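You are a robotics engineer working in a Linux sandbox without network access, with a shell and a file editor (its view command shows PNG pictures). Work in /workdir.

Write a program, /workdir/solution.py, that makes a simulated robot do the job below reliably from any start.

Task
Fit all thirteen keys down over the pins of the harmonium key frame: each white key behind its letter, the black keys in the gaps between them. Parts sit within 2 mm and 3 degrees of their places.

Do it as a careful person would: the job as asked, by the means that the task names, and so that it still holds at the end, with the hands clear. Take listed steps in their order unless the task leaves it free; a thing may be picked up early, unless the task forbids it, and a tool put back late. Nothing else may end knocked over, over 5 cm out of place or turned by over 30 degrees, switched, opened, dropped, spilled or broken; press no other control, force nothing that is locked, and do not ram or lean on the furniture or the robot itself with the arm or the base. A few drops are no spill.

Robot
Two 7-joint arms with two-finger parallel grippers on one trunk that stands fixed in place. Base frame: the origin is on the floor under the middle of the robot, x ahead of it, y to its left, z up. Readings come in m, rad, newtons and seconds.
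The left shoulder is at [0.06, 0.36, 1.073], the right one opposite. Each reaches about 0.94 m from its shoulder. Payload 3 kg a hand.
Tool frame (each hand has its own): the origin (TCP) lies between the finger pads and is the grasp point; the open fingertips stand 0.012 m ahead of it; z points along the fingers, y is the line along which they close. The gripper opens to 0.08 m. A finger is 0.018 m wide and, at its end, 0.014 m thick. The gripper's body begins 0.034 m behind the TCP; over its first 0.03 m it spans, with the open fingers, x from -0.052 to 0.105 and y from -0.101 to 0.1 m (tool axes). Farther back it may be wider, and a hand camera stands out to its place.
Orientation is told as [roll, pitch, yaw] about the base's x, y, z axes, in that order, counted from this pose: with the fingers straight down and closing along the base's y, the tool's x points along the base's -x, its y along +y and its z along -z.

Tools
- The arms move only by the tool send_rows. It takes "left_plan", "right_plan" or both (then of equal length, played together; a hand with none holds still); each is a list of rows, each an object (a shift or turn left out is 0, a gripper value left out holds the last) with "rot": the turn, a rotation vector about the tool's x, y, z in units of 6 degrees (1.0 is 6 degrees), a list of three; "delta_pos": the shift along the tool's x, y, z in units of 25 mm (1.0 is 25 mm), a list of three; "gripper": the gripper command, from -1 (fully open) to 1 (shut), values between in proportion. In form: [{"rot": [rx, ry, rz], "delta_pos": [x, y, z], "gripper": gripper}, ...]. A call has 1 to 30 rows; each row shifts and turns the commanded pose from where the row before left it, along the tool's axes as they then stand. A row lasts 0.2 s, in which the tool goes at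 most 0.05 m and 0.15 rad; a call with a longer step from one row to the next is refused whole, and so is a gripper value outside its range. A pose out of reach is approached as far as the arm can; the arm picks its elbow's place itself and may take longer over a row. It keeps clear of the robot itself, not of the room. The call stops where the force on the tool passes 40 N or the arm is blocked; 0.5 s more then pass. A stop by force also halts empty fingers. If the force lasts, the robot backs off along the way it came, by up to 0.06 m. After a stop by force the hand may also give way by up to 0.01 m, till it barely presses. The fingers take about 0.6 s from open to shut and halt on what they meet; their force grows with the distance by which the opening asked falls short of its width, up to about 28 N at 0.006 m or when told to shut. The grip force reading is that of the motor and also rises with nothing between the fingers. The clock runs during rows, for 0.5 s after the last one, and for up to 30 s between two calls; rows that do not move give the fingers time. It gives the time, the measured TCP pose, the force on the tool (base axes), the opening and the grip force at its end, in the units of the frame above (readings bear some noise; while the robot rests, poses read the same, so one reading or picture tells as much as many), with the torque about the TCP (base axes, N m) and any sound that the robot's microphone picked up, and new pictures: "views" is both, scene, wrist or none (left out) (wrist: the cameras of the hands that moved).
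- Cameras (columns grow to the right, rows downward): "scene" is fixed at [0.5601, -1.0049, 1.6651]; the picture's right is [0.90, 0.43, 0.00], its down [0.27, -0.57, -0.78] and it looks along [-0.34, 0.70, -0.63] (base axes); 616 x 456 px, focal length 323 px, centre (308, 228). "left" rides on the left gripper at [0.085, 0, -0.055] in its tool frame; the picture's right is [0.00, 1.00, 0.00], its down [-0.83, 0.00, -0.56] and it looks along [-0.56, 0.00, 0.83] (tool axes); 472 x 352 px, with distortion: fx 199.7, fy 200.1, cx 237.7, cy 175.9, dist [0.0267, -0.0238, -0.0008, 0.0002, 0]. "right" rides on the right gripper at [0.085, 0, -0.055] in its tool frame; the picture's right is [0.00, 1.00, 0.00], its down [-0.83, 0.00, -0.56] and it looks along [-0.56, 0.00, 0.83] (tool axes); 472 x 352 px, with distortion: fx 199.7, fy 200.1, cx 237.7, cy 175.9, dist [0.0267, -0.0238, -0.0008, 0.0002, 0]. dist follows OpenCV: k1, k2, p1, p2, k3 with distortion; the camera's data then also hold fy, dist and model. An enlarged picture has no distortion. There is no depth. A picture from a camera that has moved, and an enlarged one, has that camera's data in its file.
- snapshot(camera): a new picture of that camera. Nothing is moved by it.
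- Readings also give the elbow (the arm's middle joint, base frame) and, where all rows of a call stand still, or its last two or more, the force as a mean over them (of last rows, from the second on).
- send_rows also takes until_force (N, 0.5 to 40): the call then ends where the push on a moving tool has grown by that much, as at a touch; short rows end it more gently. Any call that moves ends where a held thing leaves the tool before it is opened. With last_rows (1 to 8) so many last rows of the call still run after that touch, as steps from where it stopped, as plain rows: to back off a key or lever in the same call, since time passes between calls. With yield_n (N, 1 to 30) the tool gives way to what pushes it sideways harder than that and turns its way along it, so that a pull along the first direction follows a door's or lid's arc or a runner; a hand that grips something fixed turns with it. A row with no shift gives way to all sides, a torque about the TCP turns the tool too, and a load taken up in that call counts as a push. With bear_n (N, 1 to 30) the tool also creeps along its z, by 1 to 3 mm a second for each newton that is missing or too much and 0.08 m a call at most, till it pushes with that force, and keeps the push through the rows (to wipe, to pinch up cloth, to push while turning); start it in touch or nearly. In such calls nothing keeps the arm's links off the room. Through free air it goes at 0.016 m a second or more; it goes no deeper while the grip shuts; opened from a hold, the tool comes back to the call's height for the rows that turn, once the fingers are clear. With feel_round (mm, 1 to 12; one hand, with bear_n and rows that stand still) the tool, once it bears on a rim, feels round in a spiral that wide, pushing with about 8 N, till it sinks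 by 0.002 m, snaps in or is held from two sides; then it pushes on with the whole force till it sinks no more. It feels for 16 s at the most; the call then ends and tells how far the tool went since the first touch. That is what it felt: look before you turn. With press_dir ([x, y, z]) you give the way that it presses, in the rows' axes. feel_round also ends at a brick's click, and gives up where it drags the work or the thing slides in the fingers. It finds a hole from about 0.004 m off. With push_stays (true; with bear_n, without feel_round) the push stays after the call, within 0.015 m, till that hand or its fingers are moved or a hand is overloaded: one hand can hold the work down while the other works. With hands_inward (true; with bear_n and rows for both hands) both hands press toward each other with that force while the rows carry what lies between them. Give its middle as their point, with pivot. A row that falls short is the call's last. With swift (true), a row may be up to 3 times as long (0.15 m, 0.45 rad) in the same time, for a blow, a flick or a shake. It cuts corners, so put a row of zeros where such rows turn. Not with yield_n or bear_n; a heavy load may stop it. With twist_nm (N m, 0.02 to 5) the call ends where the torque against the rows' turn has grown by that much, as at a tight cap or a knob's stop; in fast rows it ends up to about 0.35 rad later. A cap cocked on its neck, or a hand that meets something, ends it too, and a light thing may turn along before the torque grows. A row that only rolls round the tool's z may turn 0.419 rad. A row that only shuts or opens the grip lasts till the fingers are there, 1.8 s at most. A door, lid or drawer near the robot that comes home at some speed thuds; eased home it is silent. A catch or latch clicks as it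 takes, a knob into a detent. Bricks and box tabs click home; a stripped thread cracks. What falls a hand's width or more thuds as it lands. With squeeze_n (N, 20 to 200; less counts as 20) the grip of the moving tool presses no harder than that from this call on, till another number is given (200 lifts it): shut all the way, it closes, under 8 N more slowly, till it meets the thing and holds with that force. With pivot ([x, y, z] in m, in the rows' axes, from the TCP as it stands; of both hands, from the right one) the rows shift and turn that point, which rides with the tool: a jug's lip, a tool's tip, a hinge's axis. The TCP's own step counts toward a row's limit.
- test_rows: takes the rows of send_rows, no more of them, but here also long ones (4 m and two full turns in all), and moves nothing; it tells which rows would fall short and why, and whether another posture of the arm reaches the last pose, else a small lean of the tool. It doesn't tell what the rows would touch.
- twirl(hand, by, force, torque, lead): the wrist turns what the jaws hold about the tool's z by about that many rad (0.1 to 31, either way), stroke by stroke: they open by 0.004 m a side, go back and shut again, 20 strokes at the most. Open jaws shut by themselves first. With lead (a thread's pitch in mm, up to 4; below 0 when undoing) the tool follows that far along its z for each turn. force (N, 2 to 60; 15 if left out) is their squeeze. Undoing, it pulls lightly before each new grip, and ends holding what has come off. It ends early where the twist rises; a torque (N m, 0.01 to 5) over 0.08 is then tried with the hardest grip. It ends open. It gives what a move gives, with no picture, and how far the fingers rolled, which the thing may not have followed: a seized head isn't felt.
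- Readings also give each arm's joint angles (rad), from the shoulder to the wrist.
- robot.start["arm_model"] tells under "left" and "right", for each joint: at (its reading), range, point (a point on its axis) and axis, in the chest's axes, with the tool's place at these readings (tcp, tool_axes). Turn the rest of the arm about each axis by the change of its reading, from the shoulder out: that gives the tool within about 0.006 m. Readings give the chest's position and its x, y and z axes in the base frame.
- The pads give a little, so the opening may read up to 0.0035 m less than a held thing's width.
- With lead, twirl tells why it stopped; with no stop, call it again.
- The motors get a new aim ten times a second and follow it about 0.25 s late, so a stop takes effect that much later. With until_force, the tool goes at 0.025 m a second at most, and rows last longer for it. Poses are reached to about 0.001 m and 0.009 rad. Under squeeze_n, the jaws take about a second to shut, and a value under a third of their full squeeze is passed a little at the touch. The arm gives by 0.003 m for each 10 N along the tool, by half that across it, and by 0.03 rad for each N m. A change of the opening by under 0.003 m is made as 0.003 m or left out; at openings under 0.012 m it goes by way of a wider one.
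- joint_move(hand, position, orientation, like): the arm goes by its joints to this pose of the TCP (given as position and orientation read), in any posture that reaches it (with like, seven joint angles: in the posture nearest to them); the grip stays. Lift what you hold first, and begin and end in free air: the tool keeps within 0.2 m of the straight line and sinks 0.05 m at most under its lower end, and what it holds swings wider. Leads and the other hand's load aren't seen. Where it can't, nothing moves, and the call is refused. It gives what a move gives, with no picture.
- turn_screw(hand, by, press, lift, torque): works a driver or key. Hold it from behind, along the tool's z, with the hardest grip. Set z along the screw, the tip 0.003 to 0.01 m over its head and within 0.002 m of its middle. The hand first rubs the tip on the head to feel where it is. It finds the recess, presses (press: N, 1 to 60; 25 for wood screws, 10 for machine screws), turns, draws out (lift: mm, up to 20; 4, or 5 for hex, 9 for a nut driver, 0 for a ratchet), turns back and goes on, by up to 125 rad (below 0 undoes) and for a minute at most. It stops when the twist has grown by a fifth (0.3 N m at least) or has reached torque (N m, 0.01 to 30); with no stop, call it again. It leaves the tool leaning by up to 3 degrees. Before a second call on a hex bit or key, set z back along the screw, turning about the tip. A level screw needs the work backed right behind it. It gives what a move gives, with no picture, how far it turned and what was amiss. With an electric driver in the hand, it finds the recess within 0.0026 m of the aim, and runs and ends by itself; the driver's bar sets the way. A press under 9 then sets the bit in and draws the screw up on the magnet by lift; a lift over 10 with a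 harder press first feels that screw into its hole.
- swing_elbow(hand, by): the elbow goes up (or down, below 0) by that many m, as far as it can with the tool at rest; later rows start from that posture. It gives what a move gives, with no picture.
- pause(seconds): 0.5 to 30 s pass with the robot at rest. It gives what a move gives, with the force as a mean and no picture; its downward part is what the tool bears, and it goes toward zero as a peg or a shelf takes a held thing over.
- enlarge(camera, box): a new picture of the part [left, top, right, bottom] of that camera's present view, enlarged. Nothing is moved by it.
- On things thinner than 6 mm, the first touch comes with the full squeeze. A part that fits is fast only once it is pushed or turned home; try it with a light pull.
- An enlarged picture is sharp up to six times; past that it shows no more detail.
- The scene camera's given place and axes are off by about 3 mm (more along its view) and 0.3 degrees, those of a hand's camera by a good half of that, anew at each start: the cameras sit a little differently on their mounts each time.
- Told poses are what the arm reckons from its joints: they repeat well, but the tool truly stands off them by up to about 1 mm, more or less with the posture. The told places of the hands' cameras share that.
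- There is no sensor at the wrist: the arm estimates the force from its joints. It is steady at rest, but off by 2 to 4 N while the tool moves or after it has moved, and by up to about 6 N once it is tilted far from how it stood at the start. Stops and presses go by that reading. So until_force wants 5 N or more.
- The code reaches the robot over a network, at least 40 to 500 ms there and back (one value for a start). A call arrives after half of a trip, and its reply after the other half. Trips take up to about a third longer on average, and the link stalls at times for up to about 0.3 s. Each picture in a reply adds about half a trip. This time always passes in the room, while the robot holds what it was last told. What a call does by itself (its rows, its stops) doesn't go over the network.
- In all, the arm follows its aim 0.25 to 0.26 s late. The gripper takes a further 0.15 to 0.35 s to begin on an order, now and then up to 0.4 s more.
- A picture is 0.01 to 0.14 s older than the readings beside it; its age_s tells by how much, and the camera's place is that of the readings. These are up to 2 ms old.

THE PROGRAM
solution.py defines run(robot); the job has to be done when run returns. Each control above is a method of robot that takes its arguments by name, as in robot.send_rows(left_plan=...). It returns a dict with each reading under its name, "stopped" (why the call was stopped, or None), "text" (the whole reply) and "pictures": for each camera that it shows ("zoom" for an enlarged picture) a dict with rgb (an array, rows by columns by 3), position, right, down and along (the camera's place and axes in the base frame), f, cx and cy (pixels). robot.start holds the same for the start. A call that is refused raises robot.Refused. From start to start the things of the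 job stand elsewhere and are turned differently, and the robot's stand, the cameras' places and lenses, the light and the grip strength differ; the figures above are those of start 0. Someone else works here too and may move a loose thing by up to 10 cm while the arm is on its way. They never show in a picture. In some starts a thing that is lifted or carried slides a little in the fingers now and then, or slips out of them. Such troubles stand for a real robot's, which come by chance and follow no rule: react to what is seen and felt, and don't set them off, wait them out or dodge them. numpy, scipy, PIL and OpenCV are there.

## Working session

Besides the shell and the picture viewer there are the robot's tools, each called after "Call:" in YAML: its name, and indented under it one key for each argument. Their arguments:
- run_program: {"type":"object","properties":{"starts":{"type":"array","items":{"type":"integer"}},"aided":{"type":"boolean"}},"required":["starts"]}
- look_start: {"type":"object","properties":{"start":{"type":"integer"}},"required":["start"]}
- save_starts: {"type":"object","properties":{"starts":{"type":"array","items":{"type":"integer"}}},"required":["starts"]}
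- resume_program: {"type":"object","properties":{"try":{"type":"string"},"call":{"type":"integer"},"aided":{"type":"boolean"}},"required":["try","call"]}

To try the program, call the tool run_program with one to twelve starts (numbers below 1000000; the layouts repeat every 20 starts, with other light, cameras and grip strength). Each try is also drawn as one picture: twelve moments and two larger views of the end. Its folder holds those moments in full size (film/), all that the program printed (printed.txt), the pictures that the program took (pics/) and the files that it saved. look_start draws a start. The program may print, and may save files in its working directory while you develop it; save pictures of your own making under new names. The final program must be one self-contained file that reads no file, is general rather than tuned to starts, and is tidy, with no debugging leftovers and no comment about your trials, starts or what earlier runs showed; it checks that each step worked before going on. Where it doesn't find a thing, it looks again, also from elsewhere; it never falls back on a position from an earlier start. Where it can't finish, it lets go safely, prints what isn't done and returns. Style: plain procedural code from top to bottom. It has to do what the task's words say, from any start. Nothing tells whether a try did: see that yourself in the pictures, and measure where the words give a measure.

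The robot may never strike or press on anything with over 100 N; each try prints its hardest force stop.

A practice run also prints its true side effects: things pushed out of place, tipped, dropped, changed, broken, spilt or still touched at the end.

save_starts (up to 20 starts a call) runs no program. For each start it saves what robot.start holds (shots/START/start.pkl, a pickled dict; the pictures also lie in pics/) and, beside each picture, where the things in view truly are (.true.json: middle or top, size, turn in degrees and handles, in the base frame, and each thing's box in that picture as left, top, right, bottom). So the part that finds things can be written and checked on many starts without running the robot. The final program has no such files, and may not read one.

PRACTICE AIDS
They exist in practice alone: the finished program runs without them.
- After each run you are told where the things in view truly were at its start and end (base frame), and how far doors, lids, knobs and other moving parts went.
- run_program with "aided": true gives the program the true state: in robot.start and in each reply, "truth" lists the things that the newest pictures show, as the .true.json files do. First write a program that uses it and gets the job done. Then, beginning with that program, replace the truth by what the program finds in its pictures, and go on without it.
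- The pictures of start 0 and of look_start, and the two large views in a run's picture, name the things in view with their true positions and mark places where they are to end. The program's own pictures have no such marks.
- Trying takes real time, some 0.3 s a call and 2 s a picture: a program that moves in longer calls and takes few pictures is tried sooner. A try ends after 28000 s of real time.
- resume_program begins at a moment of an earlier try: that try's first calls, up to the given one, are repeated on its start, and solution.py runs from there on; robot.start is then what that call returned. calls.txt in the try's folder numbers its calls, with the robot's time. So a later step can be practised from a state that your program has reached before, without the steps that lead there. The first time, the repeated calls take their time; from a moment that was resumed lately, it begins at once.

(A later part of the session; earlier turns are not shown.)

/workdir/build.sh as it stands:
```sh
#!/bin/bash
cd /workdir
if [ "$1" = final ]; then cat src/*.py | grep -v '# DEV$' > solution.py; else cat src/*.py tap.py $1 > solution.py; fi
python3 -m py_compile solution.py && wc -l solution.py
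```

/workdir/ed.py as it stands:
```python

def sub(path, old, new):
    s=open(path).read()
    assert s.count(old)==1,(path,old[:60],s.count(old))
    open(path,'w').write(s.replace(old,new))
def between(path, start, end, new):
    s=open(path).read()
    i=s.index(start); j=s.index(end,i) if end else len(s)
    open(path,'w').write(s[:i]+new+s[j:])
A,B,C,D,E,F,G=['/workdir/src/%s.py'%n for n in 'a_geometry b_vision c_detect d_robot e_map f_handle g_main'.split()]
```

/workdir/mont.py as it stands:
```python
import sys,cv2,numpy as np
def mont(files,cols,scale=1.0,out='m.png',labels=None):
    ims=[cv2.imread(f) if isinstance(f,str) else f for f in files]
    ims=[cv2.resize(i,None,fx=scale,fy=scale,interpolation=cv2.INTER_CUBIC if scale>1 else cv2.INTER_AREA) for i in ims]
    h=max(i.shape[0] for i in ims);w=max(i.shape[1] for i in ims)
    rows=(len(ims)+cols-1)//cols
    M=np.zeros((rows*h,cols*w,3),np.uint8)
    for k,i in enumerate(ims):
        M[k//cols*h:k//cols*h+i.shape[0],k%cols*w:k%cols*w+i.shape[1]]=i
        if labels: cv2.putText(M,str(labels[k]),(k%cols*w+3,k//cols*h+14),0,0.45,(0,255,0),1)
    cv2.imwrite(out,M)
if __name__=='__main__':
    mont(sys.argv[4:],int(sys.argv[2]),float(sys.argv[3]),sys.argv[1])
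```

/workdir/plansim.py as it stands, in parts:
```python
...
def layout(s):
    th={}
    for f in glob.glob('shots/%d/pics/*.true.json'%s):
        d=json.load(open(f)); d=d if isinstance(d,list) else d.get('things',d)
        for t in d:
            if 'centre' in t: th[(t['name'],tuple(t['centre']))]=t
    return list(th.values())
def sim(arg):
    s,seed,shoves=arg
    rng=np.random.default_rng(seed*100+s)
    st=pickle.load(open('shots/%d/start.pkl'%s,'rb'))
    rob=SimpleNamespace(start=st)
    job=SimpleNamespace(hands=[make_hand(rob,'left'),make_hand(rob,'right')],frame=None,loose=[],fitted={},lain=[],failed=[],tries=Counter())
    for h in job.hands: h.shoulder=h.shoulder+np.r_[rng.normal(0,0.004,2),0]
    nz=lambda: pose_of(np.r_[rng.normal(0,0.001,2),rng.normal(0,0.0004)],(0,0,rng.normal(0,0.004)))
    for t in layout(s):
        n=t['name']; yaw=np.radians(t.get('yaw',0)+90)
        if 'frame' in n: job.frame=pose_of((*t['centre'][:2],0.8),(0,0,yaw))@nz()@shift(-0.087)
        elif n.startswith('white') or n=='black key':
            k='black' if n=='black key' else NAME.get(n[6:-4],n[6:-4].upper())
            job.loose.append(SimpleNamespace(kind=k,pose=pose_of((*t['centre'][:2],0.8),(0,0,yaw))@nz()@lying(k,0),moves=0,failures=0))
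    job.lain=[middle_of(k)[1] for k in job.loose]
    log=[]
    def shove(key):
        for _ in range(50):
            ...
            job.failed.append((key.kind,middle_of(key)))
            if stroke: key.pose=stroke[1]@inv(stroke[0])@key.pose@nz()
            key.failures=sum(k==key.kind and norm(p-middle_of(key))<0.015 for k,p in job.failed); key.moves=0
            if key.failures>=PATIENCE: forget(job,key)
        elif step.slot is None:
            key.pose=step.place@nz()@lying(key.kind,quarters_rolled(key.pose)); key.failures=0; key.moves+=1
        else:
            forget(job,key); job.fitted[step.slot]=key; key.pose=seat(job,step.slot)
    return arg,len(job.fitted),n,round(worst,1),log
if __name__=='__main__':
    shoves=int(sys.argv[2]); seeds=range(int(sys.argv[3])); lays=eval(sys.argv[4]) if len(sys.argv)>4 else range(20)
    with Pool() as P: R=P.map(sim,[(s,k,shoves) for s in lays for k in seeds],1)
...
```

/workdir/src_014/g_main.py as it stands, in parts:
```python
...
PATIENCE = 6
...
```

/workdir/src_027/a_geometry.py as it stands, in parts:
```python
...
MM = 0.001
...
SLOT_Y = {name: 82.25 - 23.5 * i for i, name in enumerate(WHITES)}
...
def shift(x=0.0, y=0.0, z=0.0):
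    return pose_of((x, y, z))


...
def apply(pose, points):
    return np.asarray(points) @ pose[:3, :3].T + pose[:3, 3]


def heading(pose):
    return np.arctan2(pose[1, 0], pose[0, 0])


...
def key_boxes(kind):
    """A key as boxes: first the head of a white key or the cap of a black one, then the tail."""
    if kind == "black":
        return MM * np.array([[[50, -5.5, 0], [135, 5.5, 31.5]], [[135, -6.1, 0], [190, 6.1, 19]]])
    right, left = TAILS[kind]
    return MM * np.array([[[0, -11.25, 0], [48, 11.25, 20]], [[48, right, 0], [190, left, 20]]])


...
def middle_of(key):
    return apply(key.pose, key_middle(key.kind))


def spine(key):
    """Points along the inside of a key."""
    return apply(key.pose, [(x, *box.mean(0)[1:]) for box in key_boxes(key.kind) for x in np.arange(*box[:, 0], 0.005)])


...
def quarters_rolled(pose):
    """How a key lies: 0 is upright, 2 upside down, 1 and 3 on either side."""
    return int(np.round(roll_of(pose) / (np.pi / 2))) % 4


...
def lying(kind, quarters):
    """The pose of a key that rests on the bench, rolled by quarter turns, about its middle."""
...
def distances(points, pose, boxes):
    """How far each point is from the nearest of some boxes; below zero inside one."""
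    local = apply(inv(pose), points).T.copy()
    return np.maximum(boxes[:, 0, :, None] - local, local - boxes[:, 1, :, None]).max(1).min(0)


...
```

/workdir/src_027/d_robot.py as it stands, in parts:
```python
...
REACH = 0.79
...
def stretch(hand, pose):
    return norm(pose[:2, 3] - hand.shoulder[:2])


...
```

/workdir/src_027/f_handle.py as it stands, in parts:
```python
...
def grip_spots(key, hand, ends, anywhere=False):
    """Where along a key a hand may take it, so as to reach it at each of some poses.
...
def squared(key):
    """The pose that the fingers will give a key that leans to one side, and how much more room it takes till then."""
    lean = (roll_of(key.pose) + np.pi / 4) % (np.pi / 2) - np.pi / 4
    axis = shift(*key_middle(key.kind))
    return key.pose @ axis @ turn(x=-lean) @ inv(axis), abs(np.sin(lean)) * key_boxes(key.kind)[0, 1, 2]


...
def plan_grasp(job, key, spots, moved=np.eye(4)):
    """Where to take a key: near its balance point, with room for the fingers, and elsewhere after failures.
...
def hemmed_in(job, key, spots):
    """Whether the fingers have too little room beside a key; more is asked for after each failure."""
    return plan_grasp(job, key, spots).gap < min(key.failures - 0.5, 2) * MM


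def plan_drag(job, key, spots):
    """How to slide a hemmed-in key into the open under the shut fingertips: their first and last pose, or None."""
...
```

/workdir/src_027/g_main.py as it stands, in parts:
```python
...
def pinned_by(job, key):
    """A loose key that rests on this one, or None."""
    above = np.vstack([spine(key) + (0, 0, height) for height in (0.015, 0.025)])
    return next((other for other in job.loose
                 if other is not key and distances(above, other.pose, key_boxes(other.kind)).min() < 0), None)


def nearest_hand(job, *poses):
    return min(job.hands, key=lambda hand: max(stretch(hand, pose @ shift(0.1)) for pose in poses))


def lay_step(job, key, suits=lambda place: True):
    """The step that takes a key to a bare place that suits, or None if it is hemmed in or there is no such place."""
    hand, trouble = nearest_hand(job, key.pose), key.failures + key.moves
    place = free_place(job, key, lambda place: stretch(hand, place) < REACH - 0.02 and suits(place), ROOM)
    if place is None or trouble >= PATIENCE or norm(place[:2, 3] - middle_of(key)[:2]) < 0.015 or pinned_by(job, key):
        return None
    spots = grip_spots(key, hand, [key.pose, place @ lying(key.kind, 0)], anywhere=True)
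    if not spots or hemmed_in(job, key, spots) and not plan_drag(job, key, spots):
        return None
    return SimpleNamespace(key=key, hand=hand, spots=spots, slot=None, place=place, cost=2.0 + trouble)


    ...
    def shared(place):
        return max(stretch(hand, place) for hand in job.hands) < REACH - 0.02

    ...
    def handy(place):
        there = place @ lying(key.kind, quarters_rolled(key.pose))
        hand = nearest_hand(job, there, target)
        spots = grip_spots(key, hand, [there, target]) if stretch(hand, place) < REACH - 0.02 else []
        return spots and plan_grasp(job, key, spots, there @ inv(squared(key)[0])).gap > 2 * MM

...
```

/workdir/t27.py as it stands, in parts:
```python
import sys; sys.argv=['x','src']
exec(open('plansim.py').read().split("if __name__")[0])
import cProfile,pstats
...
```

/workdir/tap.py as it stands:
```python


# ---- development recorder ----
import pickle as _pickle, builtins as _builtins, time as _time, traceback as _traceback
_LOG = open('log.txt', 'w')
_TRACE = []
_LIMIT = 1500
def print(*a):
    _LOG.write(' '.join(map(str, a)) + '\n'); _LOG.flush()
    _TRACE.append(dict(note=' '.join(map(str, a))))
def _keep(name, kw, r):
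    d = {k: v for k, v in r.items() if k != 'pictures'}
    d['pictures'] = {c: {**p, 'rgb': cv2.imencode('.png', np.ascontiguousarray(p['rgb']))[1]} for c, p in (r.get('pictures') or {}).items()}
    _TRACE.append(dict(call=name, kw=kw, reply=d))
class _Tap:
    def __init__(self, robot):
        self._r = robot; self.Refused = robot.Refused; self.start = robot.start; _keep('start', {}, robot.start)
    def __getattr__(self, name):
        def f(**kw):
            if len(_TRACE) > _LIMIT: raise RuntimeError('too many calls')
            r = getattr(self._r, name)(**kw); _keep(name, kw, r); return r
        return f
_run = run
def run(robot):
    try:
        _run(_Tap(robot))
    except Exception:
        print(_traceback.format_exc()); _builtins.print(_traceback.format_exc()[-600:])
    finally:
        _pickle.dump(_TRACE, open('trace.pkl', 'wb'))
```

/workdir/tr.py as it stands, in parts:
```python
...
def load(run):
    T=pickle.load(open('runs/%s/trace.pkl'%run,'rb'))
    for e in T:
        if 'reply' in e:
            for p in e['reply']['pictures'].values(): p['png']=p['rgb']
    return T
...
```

```bash
cd /workdir && N=400 python3 summ.py 028 | grep -v -E "row (15|3) \(|short (left|right) None \[ ?-?0" | cut -c1-150
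```

```text
== 028_start222 19 steps All thirteen keys are fitted.
  STEP B B right None q 0 t 100.5
  SLIPPED OUT [ 0.757 -0.456 0.88 ]
  spotted B [ 0.732 -0.453 0.811] 2 roll 0 pitch 0 fails 0
  STEP B B right None q 0 t 139.4
    plan x 82 gap 0.2 margin 8
  STEP high C high C right None q 0 t 214.1
  DRAG [0. 0.016 0. ]
    fallen high C 0.96
  spotted high C [0.721 0.101 0.81 ] 1 roll 0 pitch 0 fails 1
  STEP F None left [0.722 0.001] q 0 t 284.8
  STEP E None left [0.721 0.006] q 0 t 372.6
  STEP black None left [0.681 0.091] q 0 t 447.2
  STEP black None left [0.661 0.121] q 0 t 715.2
== 028_start223 13 steps All thirteen keys are fitted.
  STEP A A right None q 0 t 37.4
    plan x 82 gap 0.1 margin 8
== 028_start224 13 steps All thirteen keys are fitted.
== 028_start225 16 steps All thirteen keys are fitted.
  STEP G None left [0.689 0.141] q 0 t 59.6
    plan x 82 gap -0.1 margin 4
      short left row 6 (left hand): the held thing left the tool; the comman [ 0.2 0.3 0. -3.3 1.1 1.5] [1.6, -0.8, -1.5]
  SLIPPED OUT [0.713 0.053 0.899]
  spotted G [0.726 0.048 0.81 ] 1 roll 0 pitch 0 fails 0
  STEP G None left [0.689 0.141] q 0 t 208.0
  DRAG [-0. 0.024 0. ]
  spotted G [0.727 0.066 0.81 ] 5 roll 0 pitch 0 fails 0
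  STEP low C low C right None q 0 t 411.5
  BAD GRIP 0.0
  spotted low C [ 0.699 -0.419 0.81 ] 0 roll 0 pitch 0 fails 0
== 028_start226 13 steps All thirteen keys are fitted.
  STEP high C high C left None q 0 t 227.1
    plan x 90 gap 1.3 margin 4
== 028_start227 14 steps All thirteen keys are fitted.
  STEP high C high C left None q 0 t 215.4
  DRAG [ 0. -0.024 0. ]
  spotted high C [0.626 0.237 0.812] 2 roll 0 pitch 0 fails 0
  STEP D D right None q 0 t 245.3
      short right row 6 (right hand): F changed by as muc [-0.8 0.3 -3.6 -2. -9.8 9.2] [-0.3, 1.3, 2.1]
      short right row 4 (right hand): F changed by as muc [-1. 0.2 -3.6 4. 1.2 4.2] [-2.0, 1.0, 0.7]
    held [ 0.2 0.1 -0.1 -0. -18.1 0. ] [0.91, 0.91] 0.0138
  CAUGHT
    held sharp [ 0.2 0.1 -0.1 -0. -17.8 2.1] [0.98, 0.98] 0.0138
  STEP low C low C right None q 0 t 343.8
    plan x 82 gap -0.1 margin 8
  STEP black A# right None q 0 t 383.2
    held [-1.3 -0. -0.6 0. 16.2 0. ] [0.75, 0.76] 0.0105
== 028_start228 14 steps All thirteen keys are fitted.
  STEP G G left None q 0 t 223.2
  DRAG [ 0. -0.016 0. ]
  spotted G [0.612 0.087 0.809] -2 roll 0 pitch 0 fails 0
  STEP B B right None q 0 t 360.9
    plan x 82 gap 0.3 margin 8
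  STEP black D# right None q 0 t 501.3
    held [ 0.1 -0.1 -0.4 -0. -19.3 0. ] [0.83, 0.81] 0.0106
== 028_start229 15 steps All thirteen keys are fitted.
  STEP F F left None q 0 t 59.2
  BAD GRIP 0.0
  spotted F [0.615 0.403 0.811] 10 roll 0 pitch 0 fails 0
  STEP F F left None q 0 t 208.6
    held [ -0.1 -0. 0.2 0. -26.5 -0. ] [0.99, 0.99] 0.0113
    held [ -0.1 -0. 0.2 0. -26. 0. ] [0.99, 0.99] 0.0113
  STEP high C high C left None q 0 t 288.9
  DRAG [-0. -0.024 0. ]
  spotted high C [0.717 0.142 0.811] 5 roll 0 pitch 0 fails 0
  STEP black F# left None q 0 t 611.5
    held [ 0.4 -0.1 0.1 0. 1. -0. ] [0.66, 0.67] 0.0105
== 028_start232 16 steps All thirteen keys are fitted.
  STEP black None left [0.719 0.096] q 0 t 199.6
  STEP black None left [0.72  0.271] q 0 t 262.8
  STEP high C None left [0.66  0.101] q 0 t 363.8
== 028_start234 16 steps All thirteen keys are fitted.
  STEP B B right None q 0 t 40.3
    held [ 1.6 -0.1 -2.5 0. -31.2 0. ] [0.75, 0.9] 0.0116
  CAUGHT
    seated B [-1.4 0.1 -0.3 -1.4 -0.6 -0.8] 0.74
  STEP A None right [ 0.69  -0.304] q 0 t 107.1
  DRAG [ 0. -0.024 0. ]
    check black [-0.5 -2. 0.5 1.3 -2.6 21.5] 0.34
  spotted A [ 0.665 -0.162 0.811] -12 roll 0 pitch 0 fails 0
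    fallen black 0.8
  spotted black [ 0.711 -0.219 0.806] 0 roll 89 pitch 0 fails 0
  STEP A A right None q 0 t 182.6
    held [ 1.5 -0.1 -2.3 0. -30. 0. ] [0.74, 0.88] 0.0122
  CAUGHT
  STEP F F left None q 0 t 275.2
      short left row 13 (left hand): F changed by as muc [ 0.3 0.1 -8. -0. -1. 0. ] [1.2, -0.7, -0.3]
  spotted F [0.61 0.474 0.81 ] 7 roll 0 pitch 0 fails 0
  STEP E E left None q 0 t 345.6
    plan x 70 gap 1.9 margin 8
  STEP D D right None q 0 t 302.7
    confirm D [0.8 0.4 0.3 0. 2.7 3.1] 0.72 0.6
    fallen D 0.87
  spotted D [ 0.67 -0.403 0.811] 6 roll 1 pitch -1 fails 1
  STEP D D right None q 0 t 406.8
    confirm D [-0.2 -0.2 1.9 -0. -4.1 5.1] 0.71 2.5
    held [ 0.6 -0.1 1. 0. -20.3 -0. ] [0.66, 0.62] 0.0138
    held sharp [-1.4 0. 2.5 -0.1 26.7 -1. ] [0.75, 0.9] 0.0138
  STEP low C low C right None q 0 t 456.6
    plan x 82 gap 1.5 margin 8
    held [ 0.1 -0.1 -0.7 0. -15.2 -0. ] [0.81, 0.84] 0.0126
    held sharp [-1.1 0. 1.8 -0. 24.8 -3. ] [0.85, 0.87] 0.0126
  STEP black D# left None q 0 t 534.2
    held [-1.2 -0.1 -0.7 0. 16.3 -0. ] [0.79, 0.83] 0.0107
  STEP black G# right None q 1 t 571.9 ...15 more
== 028_start236 13 steps All thirteen keys are fitted.
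  STEP A A right None q 0 t 92.2
    plan x 98 gap 0.4 margin 4
== 028_start239 16 steps All thirteen keys are fitted.
  STEP B B right None q 0 t 91.2
      short right row 13 (right hand): F changed by as mu [ 0.2 0. -7.9 -1. -3.8 3.8] [0.2, -0.4, -0.1]
  spotted B [ 0.677 -0.452 0.811] -2 roll 0 pitch 0 fails 0
  STEP E E left None q 0 t 260.8
      short left row 6 (left hand): the held thing left the tool; the comman [ 0.6 -0.5 -0.3 -1.3 -3.2 -4.2] [1.7, 1.3, -1.0]
  SLIPPED OUT [0.704 0.184 0.9 ]
  spotted E [0.717 0.188 0.811] 0 roll 0 pitch 0 fails 0
  STEP black F# left None q 0 t 546.6
      short left row 6 (left hand): the held thing left the tool; the comman [ 51.4 284.3 -3.3 -3.9 -2.3 9.3] [-0.6, 1.9, -1.6]
  SLIPPED OUT [0.634 0.141 0.911]
  spotted black [0.68 0.182 0.817] -3 roll 0 pitch 0 fails 0
  STEP black F# right None q 0 t 576.5
    held [ 2.6 -0.1 -0.1 0. -6.1 0. ] [0.79, 0.68] 0.0109
```

```bash
cd /workdir && grep -A22 "STEP B B right None q 0 t 40.3" runs/028_start234/log.txt | cut -c1-140; python3 tr.py 028_start234 "STEP B B" 0 48 0 > /dev/null; grep -A60 "STEP black G# right None q 1" runs/028_start234/log.txt | grep -v "  frame" | cut -c1-140
```

```text
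STEP B B right None q 0 t 40.3
    confirm B [ 0.5  0.8 -0.2  0.   4.4  2.3] 0.98 0.4
    plan x 82 gap 7.6 margin 8
    held  [-0.5 -0.1  0.5  0.  -7.6 -0. ] [0.84, 0.73] 0.0116
    held  [-0.2 -0.  -0.   0.  -0.6 -0. ] [0.76, 0.77] 0.0116
    held sharp [-0.  -0.   0.2  0.   6.   0.5] [0.97, 0.97] 0.0116
    frame right [-0.   0.3  0.4 -0.1 -0.  -0.5] 0.94 0.03
    held  [ 0.4 -0.1 -0.2  0.   2.2 -0. ] [0.87, 0.9] 0.0116
    at [ 0.15 -0.15 30.01  0.14 -0.5  30.03] True
    held  [ 0.2 -0.1 -0.2  0.   1.7 -0. ] [0.82, 0.9] 0.0116
    at [ 0.26  0.05 17.02  0.25 -0.24 17.05] True
    held  [  1.6  -0.1  -2.5   0.  -31.2   0. ] [0.75, 0.9] 0.0116
    at [ 0.3  -0.3  11.01  0.31  0.25 11.2 ] True
  CAUGHT
    held sharp [-0.1 -0.   0.2  0.  -0.9  0.2] [0.95, 0.95] 0.0116
    frame right [ 0.2 -0.3 -0.2 -0.1 -0.  -0.3] 0.93 0.04
    held  [ 0.2 -0.1 -0.3  0.   2.1 -0. ] [0.86, 0.9] 0.0116
    at [ 0.17 -0.23 29.86  0.18  0.3  30.14] True
    held  [ 0.2 -0.1 -0.3  0.   1.8 -0. ] [0.9, 0.91] 0.0116
    at [ 0.17 -0.12 16.66  0.19  0.42 16.94] True
    held  [ 0.2 -0.1 -0.3  0.   0.5 -0. ] [0.96, 0.89] 0.0116
    at [-0.23 -0.4   9.96 -0.21  0.16 10.24] True
    frame right [-0.3 -0.2  0.2 -2.2  0.1  0. ] 0.95 0.03
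STEP black G# right None q 1 t 571.9
    confirm black [ 0.3  0.8 -0.1  0.1 -0.5 -2.8] 0.96 5.2
    plan x 102 gap 8.5 margin 8
    held  [-0.2 -0.2 -0.5  0.   8.1 -0. ] [0.74, 0.74] 0.0315
    held  [-0.1 -0.1  0.1  0.  -2.2 -0. ] [0.76, 0.76] 0.0315
    held  [-0.1 -0.   0.2 -0.   2.   0. ] [0.91, 0.91] 0.0315
    helper 0.0201 [0.4, -1.2, -0.2] [0.665, 0.88, -0.234, 1.422, 2.042, 1.299, 0.834]
    confirm black [-0.2 -0.6 -1.1  0.8 -0.8  2.7] 0.89 154.3
    plan x 102 gap 29.2 margin 8
    held  [ -0.4  -0.2  -0.    0.  -14.1  -0. ] [0.77, 0.75] 0.0107
  posture left [ 0.393 -0.545 -0.565  2.519 -0.318  1.115  0.042] [-0.017 -0.461 -0.194  2.525 -0.098  1.072 -0.145]
    held sharp [ 0.   0.1 -0.5  0.2  5.2 -1.3] [0.97, 0.97] 0.0107
    held  [ 0.3 -0.1  0.3  0.  -1.1 -0. ] [0.94, 0.7] 0.0107
    at [-0.25  0.09 29.89 -0.25 -0.32 29.98] True
    held  [ 1.3 -0.1 -0.3  0.  -0.6 -0. ] [0.85, 0.85] 0.0107
    at [-0.39 -0.09 17.02 -0.39 -0.46 17.18] True
    held  [ 1.4 -0.1 -0.3  0.  -0.2 -0. ] [0.74, 0.76] 0.0107
    at [ 0.28 -0.32  9.8   0.28 -0.7   9.93] True
    seated G# [-0.6 -0.  -0.5 -0.6 -0.3 -0.4] 0.88
  posture right [ 0.295 -0.508 -0.482  2.515 -0.251  1.101 -0.019] [-0.113 -0.454 -0.106  2.525 -0.054  1.07  -0.183]
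All thirteen keys are fitted.
```

View /workdir/v/a.png

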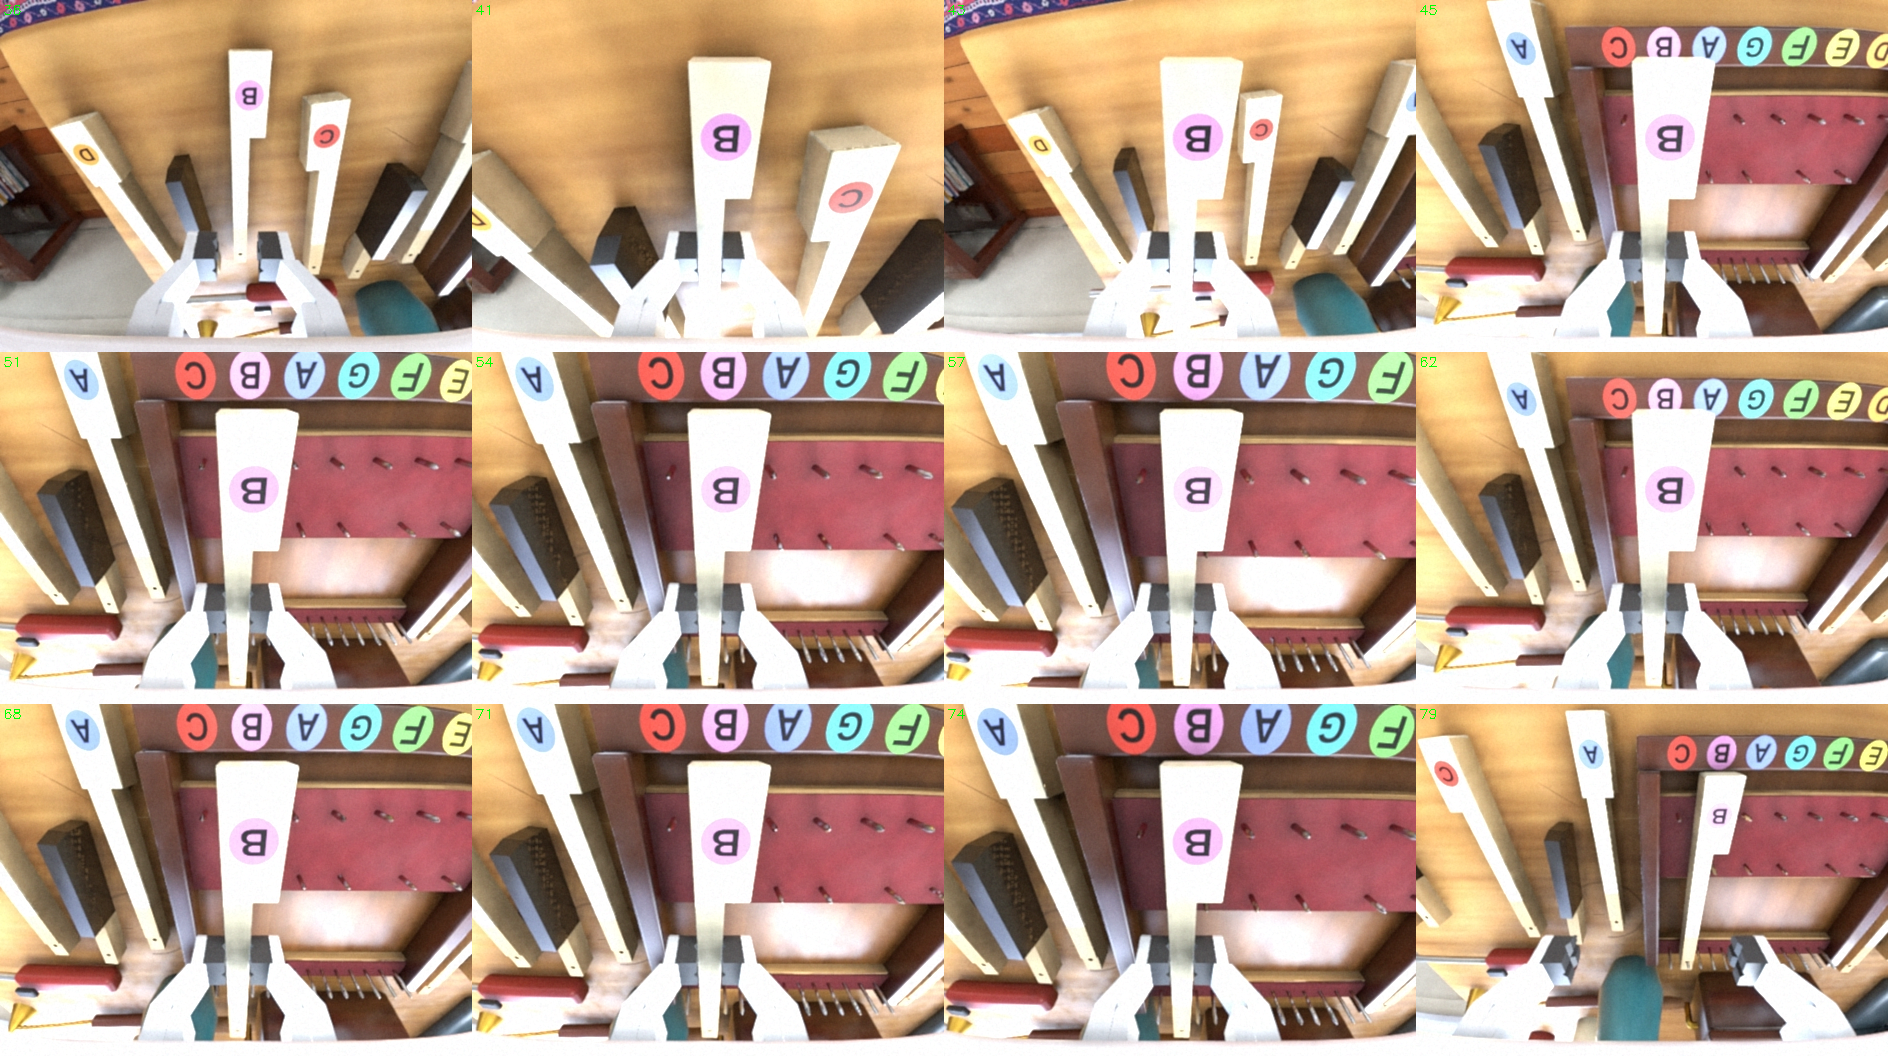

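```bash
cd /workdir && python3 - <<'E'
s=open('plansim.py').read()
s=s.replace("    for t in layout(s):\n","""    things=layout(s)
    if seed>=100:
        fr=[t for t in things if 'frame' in t['name']][0]
        d=np.array([rng.choice([rng.uniform(0.58,0.74),0.735]),rng.uniform(-0.17,0.08),0.826])-fr['centre']
        for t in things:
            t['centre']=np.add(t['centre'],d)
            if 'yaw' in t and rng.random()<(0.3 if t is fr else 0.12): t['yaw']+=180
        base=fr['centre']
    for t in things:
""").replace("seeds=range(int(sys.argv[3]))","seeds=eval(sys.argv[3])")
open('plansim.py','w').write(s)
E
export OMP_NUM_THREADS=1 OPENBLAS_NUM_THREADS=1; time timeout 570 python3 plansim.py src 0 "range(100,104)"
```

```text
done 71 of 80 mean steps 14.84 max steps 21 worst choose 5.2
failed [(2, 103, 0), (3, 101, 0), (5, 100, 0), (6, 101, 0), (8, 101, 0), (10, 101, 0), (17, 101, 0), (17, 103, 0), (19, 101, 0)]
long [((5, 101, 0), 21), ((7, 103, 0), 19), ((12, 100, 0), 19), ((14, 103, 0), 19), ((18, 102, 0), 19), ((19, 103, 0), 19)]
real	7m1.691s
user	11m9.201s
sys	2m28.754s
```

```bash
cd /workdir && python3 - <<'E'
s=open('plansim.py').read()
s=s.replace("    return arg,len(job.fitted)","    log.append('FRAME %s %.0f LEFT %s | %s'%(np.round(apply(job.frame,(0.087,0,0))[:2],3),np.degrees(heading(job.frame)),[x for x in SLOT_Y if x not in job.fitted],[(k.kind,np.round(middle_of(k)[:2],3).tolist(),round(np.degrees(heading(k.pose)))) for k in job.loose]))\n    return arg,len(job.fitted)")
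open('plansim.py','w').write(s)
E
cat > t28.py <<'E'
import sys; args=eval(sys.argv[1]); sys.argv=['x','src']
exec(open('plansim.py').read().split("if __name__")[0])
with Pool() as P:
    for r in P.map(sim,args,1):
        print(r[:4]); print('\n'.join('    '+l for l in r[4] if 'None left' in l or 'None right' in l or 'drag' in l or 'FRAME' in l))
E
export OMP_NUM_THREADS=1 OPENBLAS_NUM_THREADS=1; python3 t28.py "[(2, 103, 0), (3, 101, 0), (5, 100, 0), (6, 101, 0), (8, 101, 0), (10, 101, 0), (17, 101, 0), (17, 103, 0), (19, 101, 0)]" | cut -c1-260
```

```text
((2, 103, 0), 11, 12, 0.6)
    high C None left [0.739 0.17 ] x28 gap 15.1 
    FRAME [0.739 0.015] 0 LEFT ['low C', 'C#'] | [('low C', [0.712, -0.236], -176), ('black', [0.837, 0.41], 2)]
((3, 101, 0), 11, 11, 0.6)
    FRAME [0.737 0.021] 3 LEFT ['low C', 'C#'] | [('low C', [0.712, -0.218], -179), ('black', [0.685, 0.416], -2)]
((5, 100, 0), 11, 13, 1.4)
    G None left [0.735 0.137] x82 gap -0.9 drag
    black None left [0.735 0.162] x148 gap 3.4 
    FRAME [ 0.735 -0.012] -2 LEFT ['high C', 'A#'] | [('black', [0.783, -0.379], -164), ('high C', [0.73, 0.216], 0)]
((6, 101, 0), 11, 13, 1.1)
    black None left [0.735 0.171] x102 gap 7.0 
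    black None left [0.735 0.286] x102 gap 4.9 
    FRAME [ 0.735 -0.017] -0 LEFT ['high C', 'A#'] | [('black', [0.77, -0.383], 174), ('high C', [0.729, 0.229], 2)]
((8, 101, 0), 9, 11, 1.1)
    high C None left [0.735 0.379] x98 gap -0.3 
    black None right [ 0.735 -0.291] x102 gap 10.7 
    FRAME [0.735 0.032] 3 LEFT ['low C', 'D', 'C#', 'D#'] | [('low C', [0.678, -0.219], 1), ('D', [0.733, -0.351], -3), ('black', [0.701, -0.169], -178), ('black', [0.752, 0.434], -5)]
((10, 101, 0), 11, 12, 1.1)
    black None left [0.734 0.155] x102 gap 8.5 
    FRAME [ 0.734 -0.028] 2 LEFT ['high C', 'A#'] | [('black', [0.745, -0.231], 180), ('high C', [0.736, 0.212], 1)]
((17, 101, 0), 11, 13, 0.9)
    D None right [ 0.735 -0.277] x98 gap 7.1 
    black None right [ 0.735 -0.162] x102 gap 11.2 
    FRAME [0.735 0.028] 2 LEFT ['low C', 'C#'] | [('low C', [0.736, -0.222], 4), ('black', [0.752, 0.436], 1)]
((17, 103, 0), 11, 13, 0.9)
    black None right [ 0.735 -0.158] x102 gap 10.3 
    high C None left [0.735 0.277] x98 gap 3.2 
    FRAME [0.735 0.031] 2 LEFT ['low C', 'C#'] | [('low C', [0.737, -0.218], 4), ('black', [0.751, 0.438], -179)]
((19, 101, 0), 11, 12, 0.7)
    black None left [0.735 0.296] x102 gap 3.4 
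    FRAME [ 0.735 -0.021] -4 LEFT ['high C', 'A#'] | [('black', [0.729, 0.378], -5), ('high C', [0.706, 0.235], -176)]
```

```bash
cd /workdir && python3 - <<'E'
exec(open('ed.py').read())
between(G,'    def shared(place):','    target, others =','''    def handy(place, reach=REACH - 0.02):
        there = place @ lying(key.kind, quarters_rolled(key.pose))
        hand = nearest_hand(job, there, target)
        spots = grip_spots(key, hand, [there, target]) if stretch(hand, place) < reach else []
        return spots and plan_grasp(job, key, spots, there @ inv(squared(key)[0])).gap > 2 * MM

    def outlying(place):
        return max(stretch(hand, place) for hand in job.hands) > REACH + 0.02

''')
between(G,'    moves = [(other,) for','def choose','''    moves = [(key, handy)]
    if not spots:
        moves += [(other, outlying) for other in others if not outlying(other.pose @ shift(0.1))]
        moves += [(key, partial(handy, reach=REACH + 0.02))]
    moves += [(other,) for other in others if distances(spine(other), key.pose, key_boxes(key.kind)).min() < 0.03]
    return next(filter(None, (lay_step(job, *move) for move in moves)), step if spots else None)


''')
E
export OMP_NUM_THREADS=1 OPENBLAS_NUM_THREADS=1; python3 t28.py "[(2, 103, 0), (3, 101, 0), (5, 100, 0), (6, 101, 0), (8, 101, 0), (10, 101, 0), (17, 101, 0), (17, 103, 0), (19, 101, 0)]" | cut -c1-260
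```

```text
((2, 103, 0), 13, 15, 0.9)
    high C None left [0.739 0.17 ] x28 gap 15.1 
    low C None right [ 0.699 -0.135] x98 gap 17.4 
    FRAME [0.739 0.015] 0 LEFT [] | []
((3, 101, 0), 13, 14, 0.8)
    low C None right [ 0.697 -0.134] x98 gap 9.1 
    FRAME [0.737 0.021] 3 LEFT [] | []
((5, 100, 0), 13, 16, 1.7)
    G None left [0.735 0.137] x82 gap -0.9 drag
    high C None left [0.695 0.142] x90 gap 9.0 
    black None left [0.735 0.187] x148 gap 3.9 
    FRAME [ 0.735 -0.012] -2 LEFT [] | []
((6, 101, 0), 13, 14, 0.8)
    high C None left [0.695 0.136] x90 gap 0.3 
    FRAME [ 0.735 -0.017] -0 LEFT [] | []
((8, 101, 0), 13, 17, 1.3)
    high C None left [0.735 0.379] x98 gap -0.3 
    D None right [ 0.695 -0.121] x90 gap 3.2 
    low C None right [ 0.695 -0.126] x82 gap 9.0 
    black None right [ 0.735 -0.166] x122 gap 21.7 
    FRAME [0.735 0.032] 3 LEFT [] | []
((10, 101, 0), 13, 14, 1.0)
    high C None left [0.674 0.125] x138 gap 4.0 
    FRAME [ 0.734 -0.028] 2 LEFT [] | []
((17, 101, 0), 13, 15, 1.0)
    D None right [ 0.735 -0.277] x98 gap 7.1 
    low C None right [ 0.675 -0.127] x82 gap 7.7 
    FRAME [0.735 0.028] 2 LEFT [] | []
((17, 103, 0), 13, 15, 1.1)
    low C None right [ 0.695 -0.123] x82 gap 7.0 
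    high C None left [0.735 0.277] x98 gap 3.2 
    FRAME [0.735 0.031] 2 LEFT [] | []
((19, 101, 0), 13, 14, 0.8)
    high C None left [0.675 0.136] x138 gap 8.8 
    FRAME [ 0.735 -0.021] -4 LEFT [] | []
```

```bash
cd /workdir && rm -rf src_029 && cp -r src src_029 && export OMP_NUM_THREADS=1 OPENBLAS_NUM_THREADS=1; (python3 plansim.py src_029 0 "range(8)" "[2,3,5,12,14,16,19]" > psa.txt; python3 plansim.py src_029 1 "range(100,108)" > psb.txt; cp plansim.pkl psb.pkl; python3 plansim.py src_029 4 "range(5)" > psc.txt; cp plansim.pkl psc.pkl; echo finished)
```

```text
Still running in the background as job /tmp/bash_jobs.1000/4c9c3b91aa40 (pid 11029).
```

```bash
cd /workdir && cat psa.txt psb.txt psc.txt; python3 - <<'E'
import pickle
for f in ('psb.pkl','psc.pkl'):
    for r in pickle.load(open(f,'rb')):
        if r[1]<13: print(r[:4]); print('\n'.join('    '+l[:250] for l in r[4] if 'None left' in l or 'None right' in l or 'drag' in l or 'FRAME' in l or 'shove' in l))
E
```

```text
done 56 of 56 mean steps 14.27 max steps 18 worst choose 2.1
failed []
long []
done 157 of 160 mean steps 16.0 max steps 22 worst choose 4.2
failed [(4, 105, 1), (6, 100, 1), (14, 103, 1)]
long [((5, 101, 1), 21), ((7, 103, 1), 21), ((12, 100, 1), 22)]
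done 100 of 100 mean steps 18.15 max steps 24 worst choose 3.5
failed []
long []
((4, 105, 1), 12, 18, 2.9)
    E None left [0.676 0.033] x82 gap 10.0 
    F None left [0.676 0.033] x78 gap 25.9 
    G None right [ 0.736 -0.017] x102 gap -1.1 drag
    shove B [ 0.649 -0.449] q0
    high C None left [0.736 0.168] x98 gap -0.5 drag
    black None left [0.676 0.113] x102 gap 1000.0 
    FRAME [ 0.736 -0.163] -178 LEFT ['A#'] | [('black', [0.86, 0.03], -174)]
((6, 100, 1), 12, 15, 2.2)
    shove G [0.655 0.074] q0
    G None left [0.735 0.105] x28 gap 17.8 
    high C None left [0.715 0.105] x90 gap 3.0 
    FRAME [ 0.735 -0.046] -0 LEFT ['F#'] | [('black', [0.732, 0.243], -178)]
((14, 103, 1), 12, 17, 3.2)
    shove A [ 0.753 -0.095] q0
    A None right [ 0.694 -0.104] x82 gap -0.8 drag
    A None right [ 0.694 -0.104] x16 gap 7.1 
    D None right [ 0.694 -0.104] x82 gap 9.6 
    low C None right [ 0.674 -0.164] x82 gap 27.0 
    FRAME [0.734 0.044] 0 LEFT ['G#'] | [('black', [0.732, -0.301], -180)]
```

```bash
cd /workdir && python3 - <<'E'
exec(open('ed.py').read())
sub(G,'''    if place is None or trouble >= PATIENCE or norm(place[:2, 3] - middle_of(key)[:2]) < 0.015 or pinned_by(job, key):
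        return None
    spots = grip_spots(key, hand, [key.pose, place @ lying(key.kind, 0)], anywhere=True)
    if not spots or hemmed_in(job, key, spots) and not plan_drag(job, key, spots):
        return None
''','''    if place is None or trouble >= PATIENCE or pinned_by(job, key):
        return None
    there = place @ lying(key.kind, quarters_rolled(key.pose))
    spots = grip_spots(key, hand, [key.pose, there], anywhere=True)
    if not spots or norm((there - key.pose)[:3, 3]) < 0.015:
        return None
    if hemmed_in(job, key, spots) and not plan_drag(job, key, spots):
        return None
''')
E
export OMP_NUM_THREADS=1 OPENBLAS_NUM_THREADS=1; python3 t28.py "[(6, 100, 1), (14, 103, 1),(12,1,0),(2,1,0),(16,1,0),(14,1,0)]" | cut -c1-200; sed -n '/^def lay_step/,/^def choose/p' src/g_main.py
```

```text
((6, 100, 1), 13, 17, 1.3)
    G None left [0.735 0.105] x28 gap 17.8 
    high C None left [0.715 0.105] x90 gap 3.0 
    black None left [0.735 0.245] x122 gap 1000.0 
    FRAME [ 0.735 -0.046] -0 LEFT [] | []
((14, 103, 1), 13, 19, 2.9)
    A None right [ 0.694 -0.104] x82 gap -0.8 drag
    A None right [ 0.694 -0.104] x16 gap 7.1 
    D None right [ 0.694 -0.104] x82 gap 9.6 
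    low C None right [ 0.674 -0.164] x82 gap 27.0 
    black None right [ 0.734 -0.299] x122 gap 1000.0 
    FRAME [0.734 0.044] 0 LEFT [] | []
((12, 1, 0), 13, 14, 1.0)
    high C None left [0.658 0.107] x114 gap 3.3 
    FRAME [ 0.718 -0.048] 0 LEFT [] | []
((2, 1, 0), 13, 18, 1.7)
    black None right [ 0.72  -0.505] x102 gap 4.5 
    F None left [0.72 0.  ] x98 gap 38.3 
    E None left [0.72  0.005] x82 gap 10.1 
    black None left [0.68  0.095] x102 gap 37.4 
    black None left [0.66 0.12] x102 gap 1000.0 
    FRAME [ 0.72  -0.148] 0 LEFT [] | []
((16, 1, 0), 13, 14, 1.0)
    A None right [ 0.616 -0.295] x98 gap -0.8 drag
    FRAME [ 0.616 -0.006] 2 LEFT [] | []
((14, 1, 0), 13, 15, 1.1)
    A None right [ 0.69  -0.304] x82 gap -0.9 drag
    A None right [ 0.69  -0.304] x28 gap 7.4 
    FRAME [ 0.69  -0.006] 0 LEFT [] | []
def lay_step(job, key, suits=lambda place: True):
    """The step that takes a key to a bare place that suits, or None if it is hemmed in or there is no such place."""
    hand, trouble = nearest_hand(job, key.pose), key.failures + key.moves
    place = free_place(job, key, lambda place: stretch(hand, place) < REACH - 0.02 and suits(place), ROOM)
    if place is None or trouble >= PATIENCE or pinned_by(job, key):
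        return None
    there = place @ lying(key.kind, quarters_rolled(key.pose))
    spots = grip_spots(key, hand, [key.pose, there], anywhere=True)
    if not spots or norm((there - key.pose)[:3, 3]) < 0.015:
        return None
    if hemmed_in(job, key, spots) and not plan_drag(job, key, spots):
        return None
    return SimpleNamespace(key=key, hand=hand, spots=spots, slot=None, place=place, cost=2.0 + trouble)


def next_step(job, key, slot):
    """What to do next to get a key to a slot, or None.

    Where no hand reaches both, the key is laid down between the hands first.  A key
    that is hemmed in is drawn out by an end, or else the key in its way is moved.
    One that has dropped onto its pins is only checked: that step has no spots to grip.
    """
    def handy(place, reach=REACH - 0.02):
        there = place @ lying(key.kind, quarters_rolled(key.pose))
        hand = nearest_hand(job, there, target)
        spots = grip_spots(key, hand, [there, target]) if stretch(hand, place) < reach else []
        return spots and plan_grasp(job, key, spots, there @ inv(squared(key)[0])).gap > 2 * MM

    def outlying(place):
        return max(stretch(hand, place) for hand in job.hands) > REACH + 0.02

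    target, others = seat(job, slot), [other for other in job.loose if other is not key]
    hand = nearest_hand(job, key.pose, target)
    spots = grip_spots(key, hand, [key.pose, target], anywhere=leaning(key))
    if pinned_by(job, key):
        return lay_step(job, pinned_by(job, key))
    if on_its_pins(job, slot, key.pose, 0.011) and key.failures < 2:
        return SimpleNamespace(key=key, hand=hand, spots=[], slot=slot, place=None, cost=0.0)
    if not any(grip_spots(key, hand, [target]) for hand in job.hands):
        return None
    step = SimpleNamespace(key=key, hand=hand, spots=spots, slot=slot, place=None,
                           cost=max(stretch(hand, end) for end in (key.pose, target)))
    if spots and key.failures < 3 and not leaning(key) and not hemmed_in(job, key, spots):
        return step
    step.cost += 3
    moves = [(key, handy)]
    if not spots:
        moves += [(other, outlying) for other in others if not outlying(other.pose @ shift(0.1))]
        moves += [(key, partial(handy, reach=REACH + 0.02))]
    moves += [(other,) for other in others if distances(spine(other), key.pose, key_boxes(key.kind)).min() < 0.03]
    return next(filter(None, (lay_step(job, *move) for move in moves)), step if spots else None)


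def choose(job):
```

```bash
cd /workdir && ./build.sh final && awk 'length>120{print FILENAME": "FNR}' solution.py; grep -n -E "print\(|DEV|open\(|truth|pickle" solution.py; python3 - <<'E'
import ast,re
s=open('solution.py').read(); t=ast.parse(s)
names=[n.name for n in ast.walk(t) if isinstance(n,ast.FunctionDef)]+[x.id for n in t.body if isinstance(n,ast.Assign) for tg in n.targets for x in ast.walk(tg) if isinstance(x,ast.Name)]
print('unused',[n for n in names if len(re.findall(r'\b%s\b'%n,s))<2])
for f in ast.walk(t):
    if isinstance(f,ast.FunctionDef):
        st={x.id for x in ast.walk(f) if isinstance(x,ast.Name) and isinstance(x.ctx,ast.Store)}|{a.arg for a in f.args.args}
        ld={x.id for x in ast.walk(f) if isinstance(x,ast.Name) and isinstance(x.ctx,ast.Load)}
        if st-ld-{'_'}: print(f.name,st-ld-{'_'})
E
rm -rf src_029; cp -r src src_029; cp solution.py final_029.py
```

```text
1438 solution.py
1431:        print("The robot refused a call:", refusal)
1438:    print("Not fitted: " + ", ".join(undone) if undone else "All thirteen keys are fitted.")
unused ['run']
head_edges {'eye'}
dot_edges {'eye'}
pad_edges {'eye'}
```

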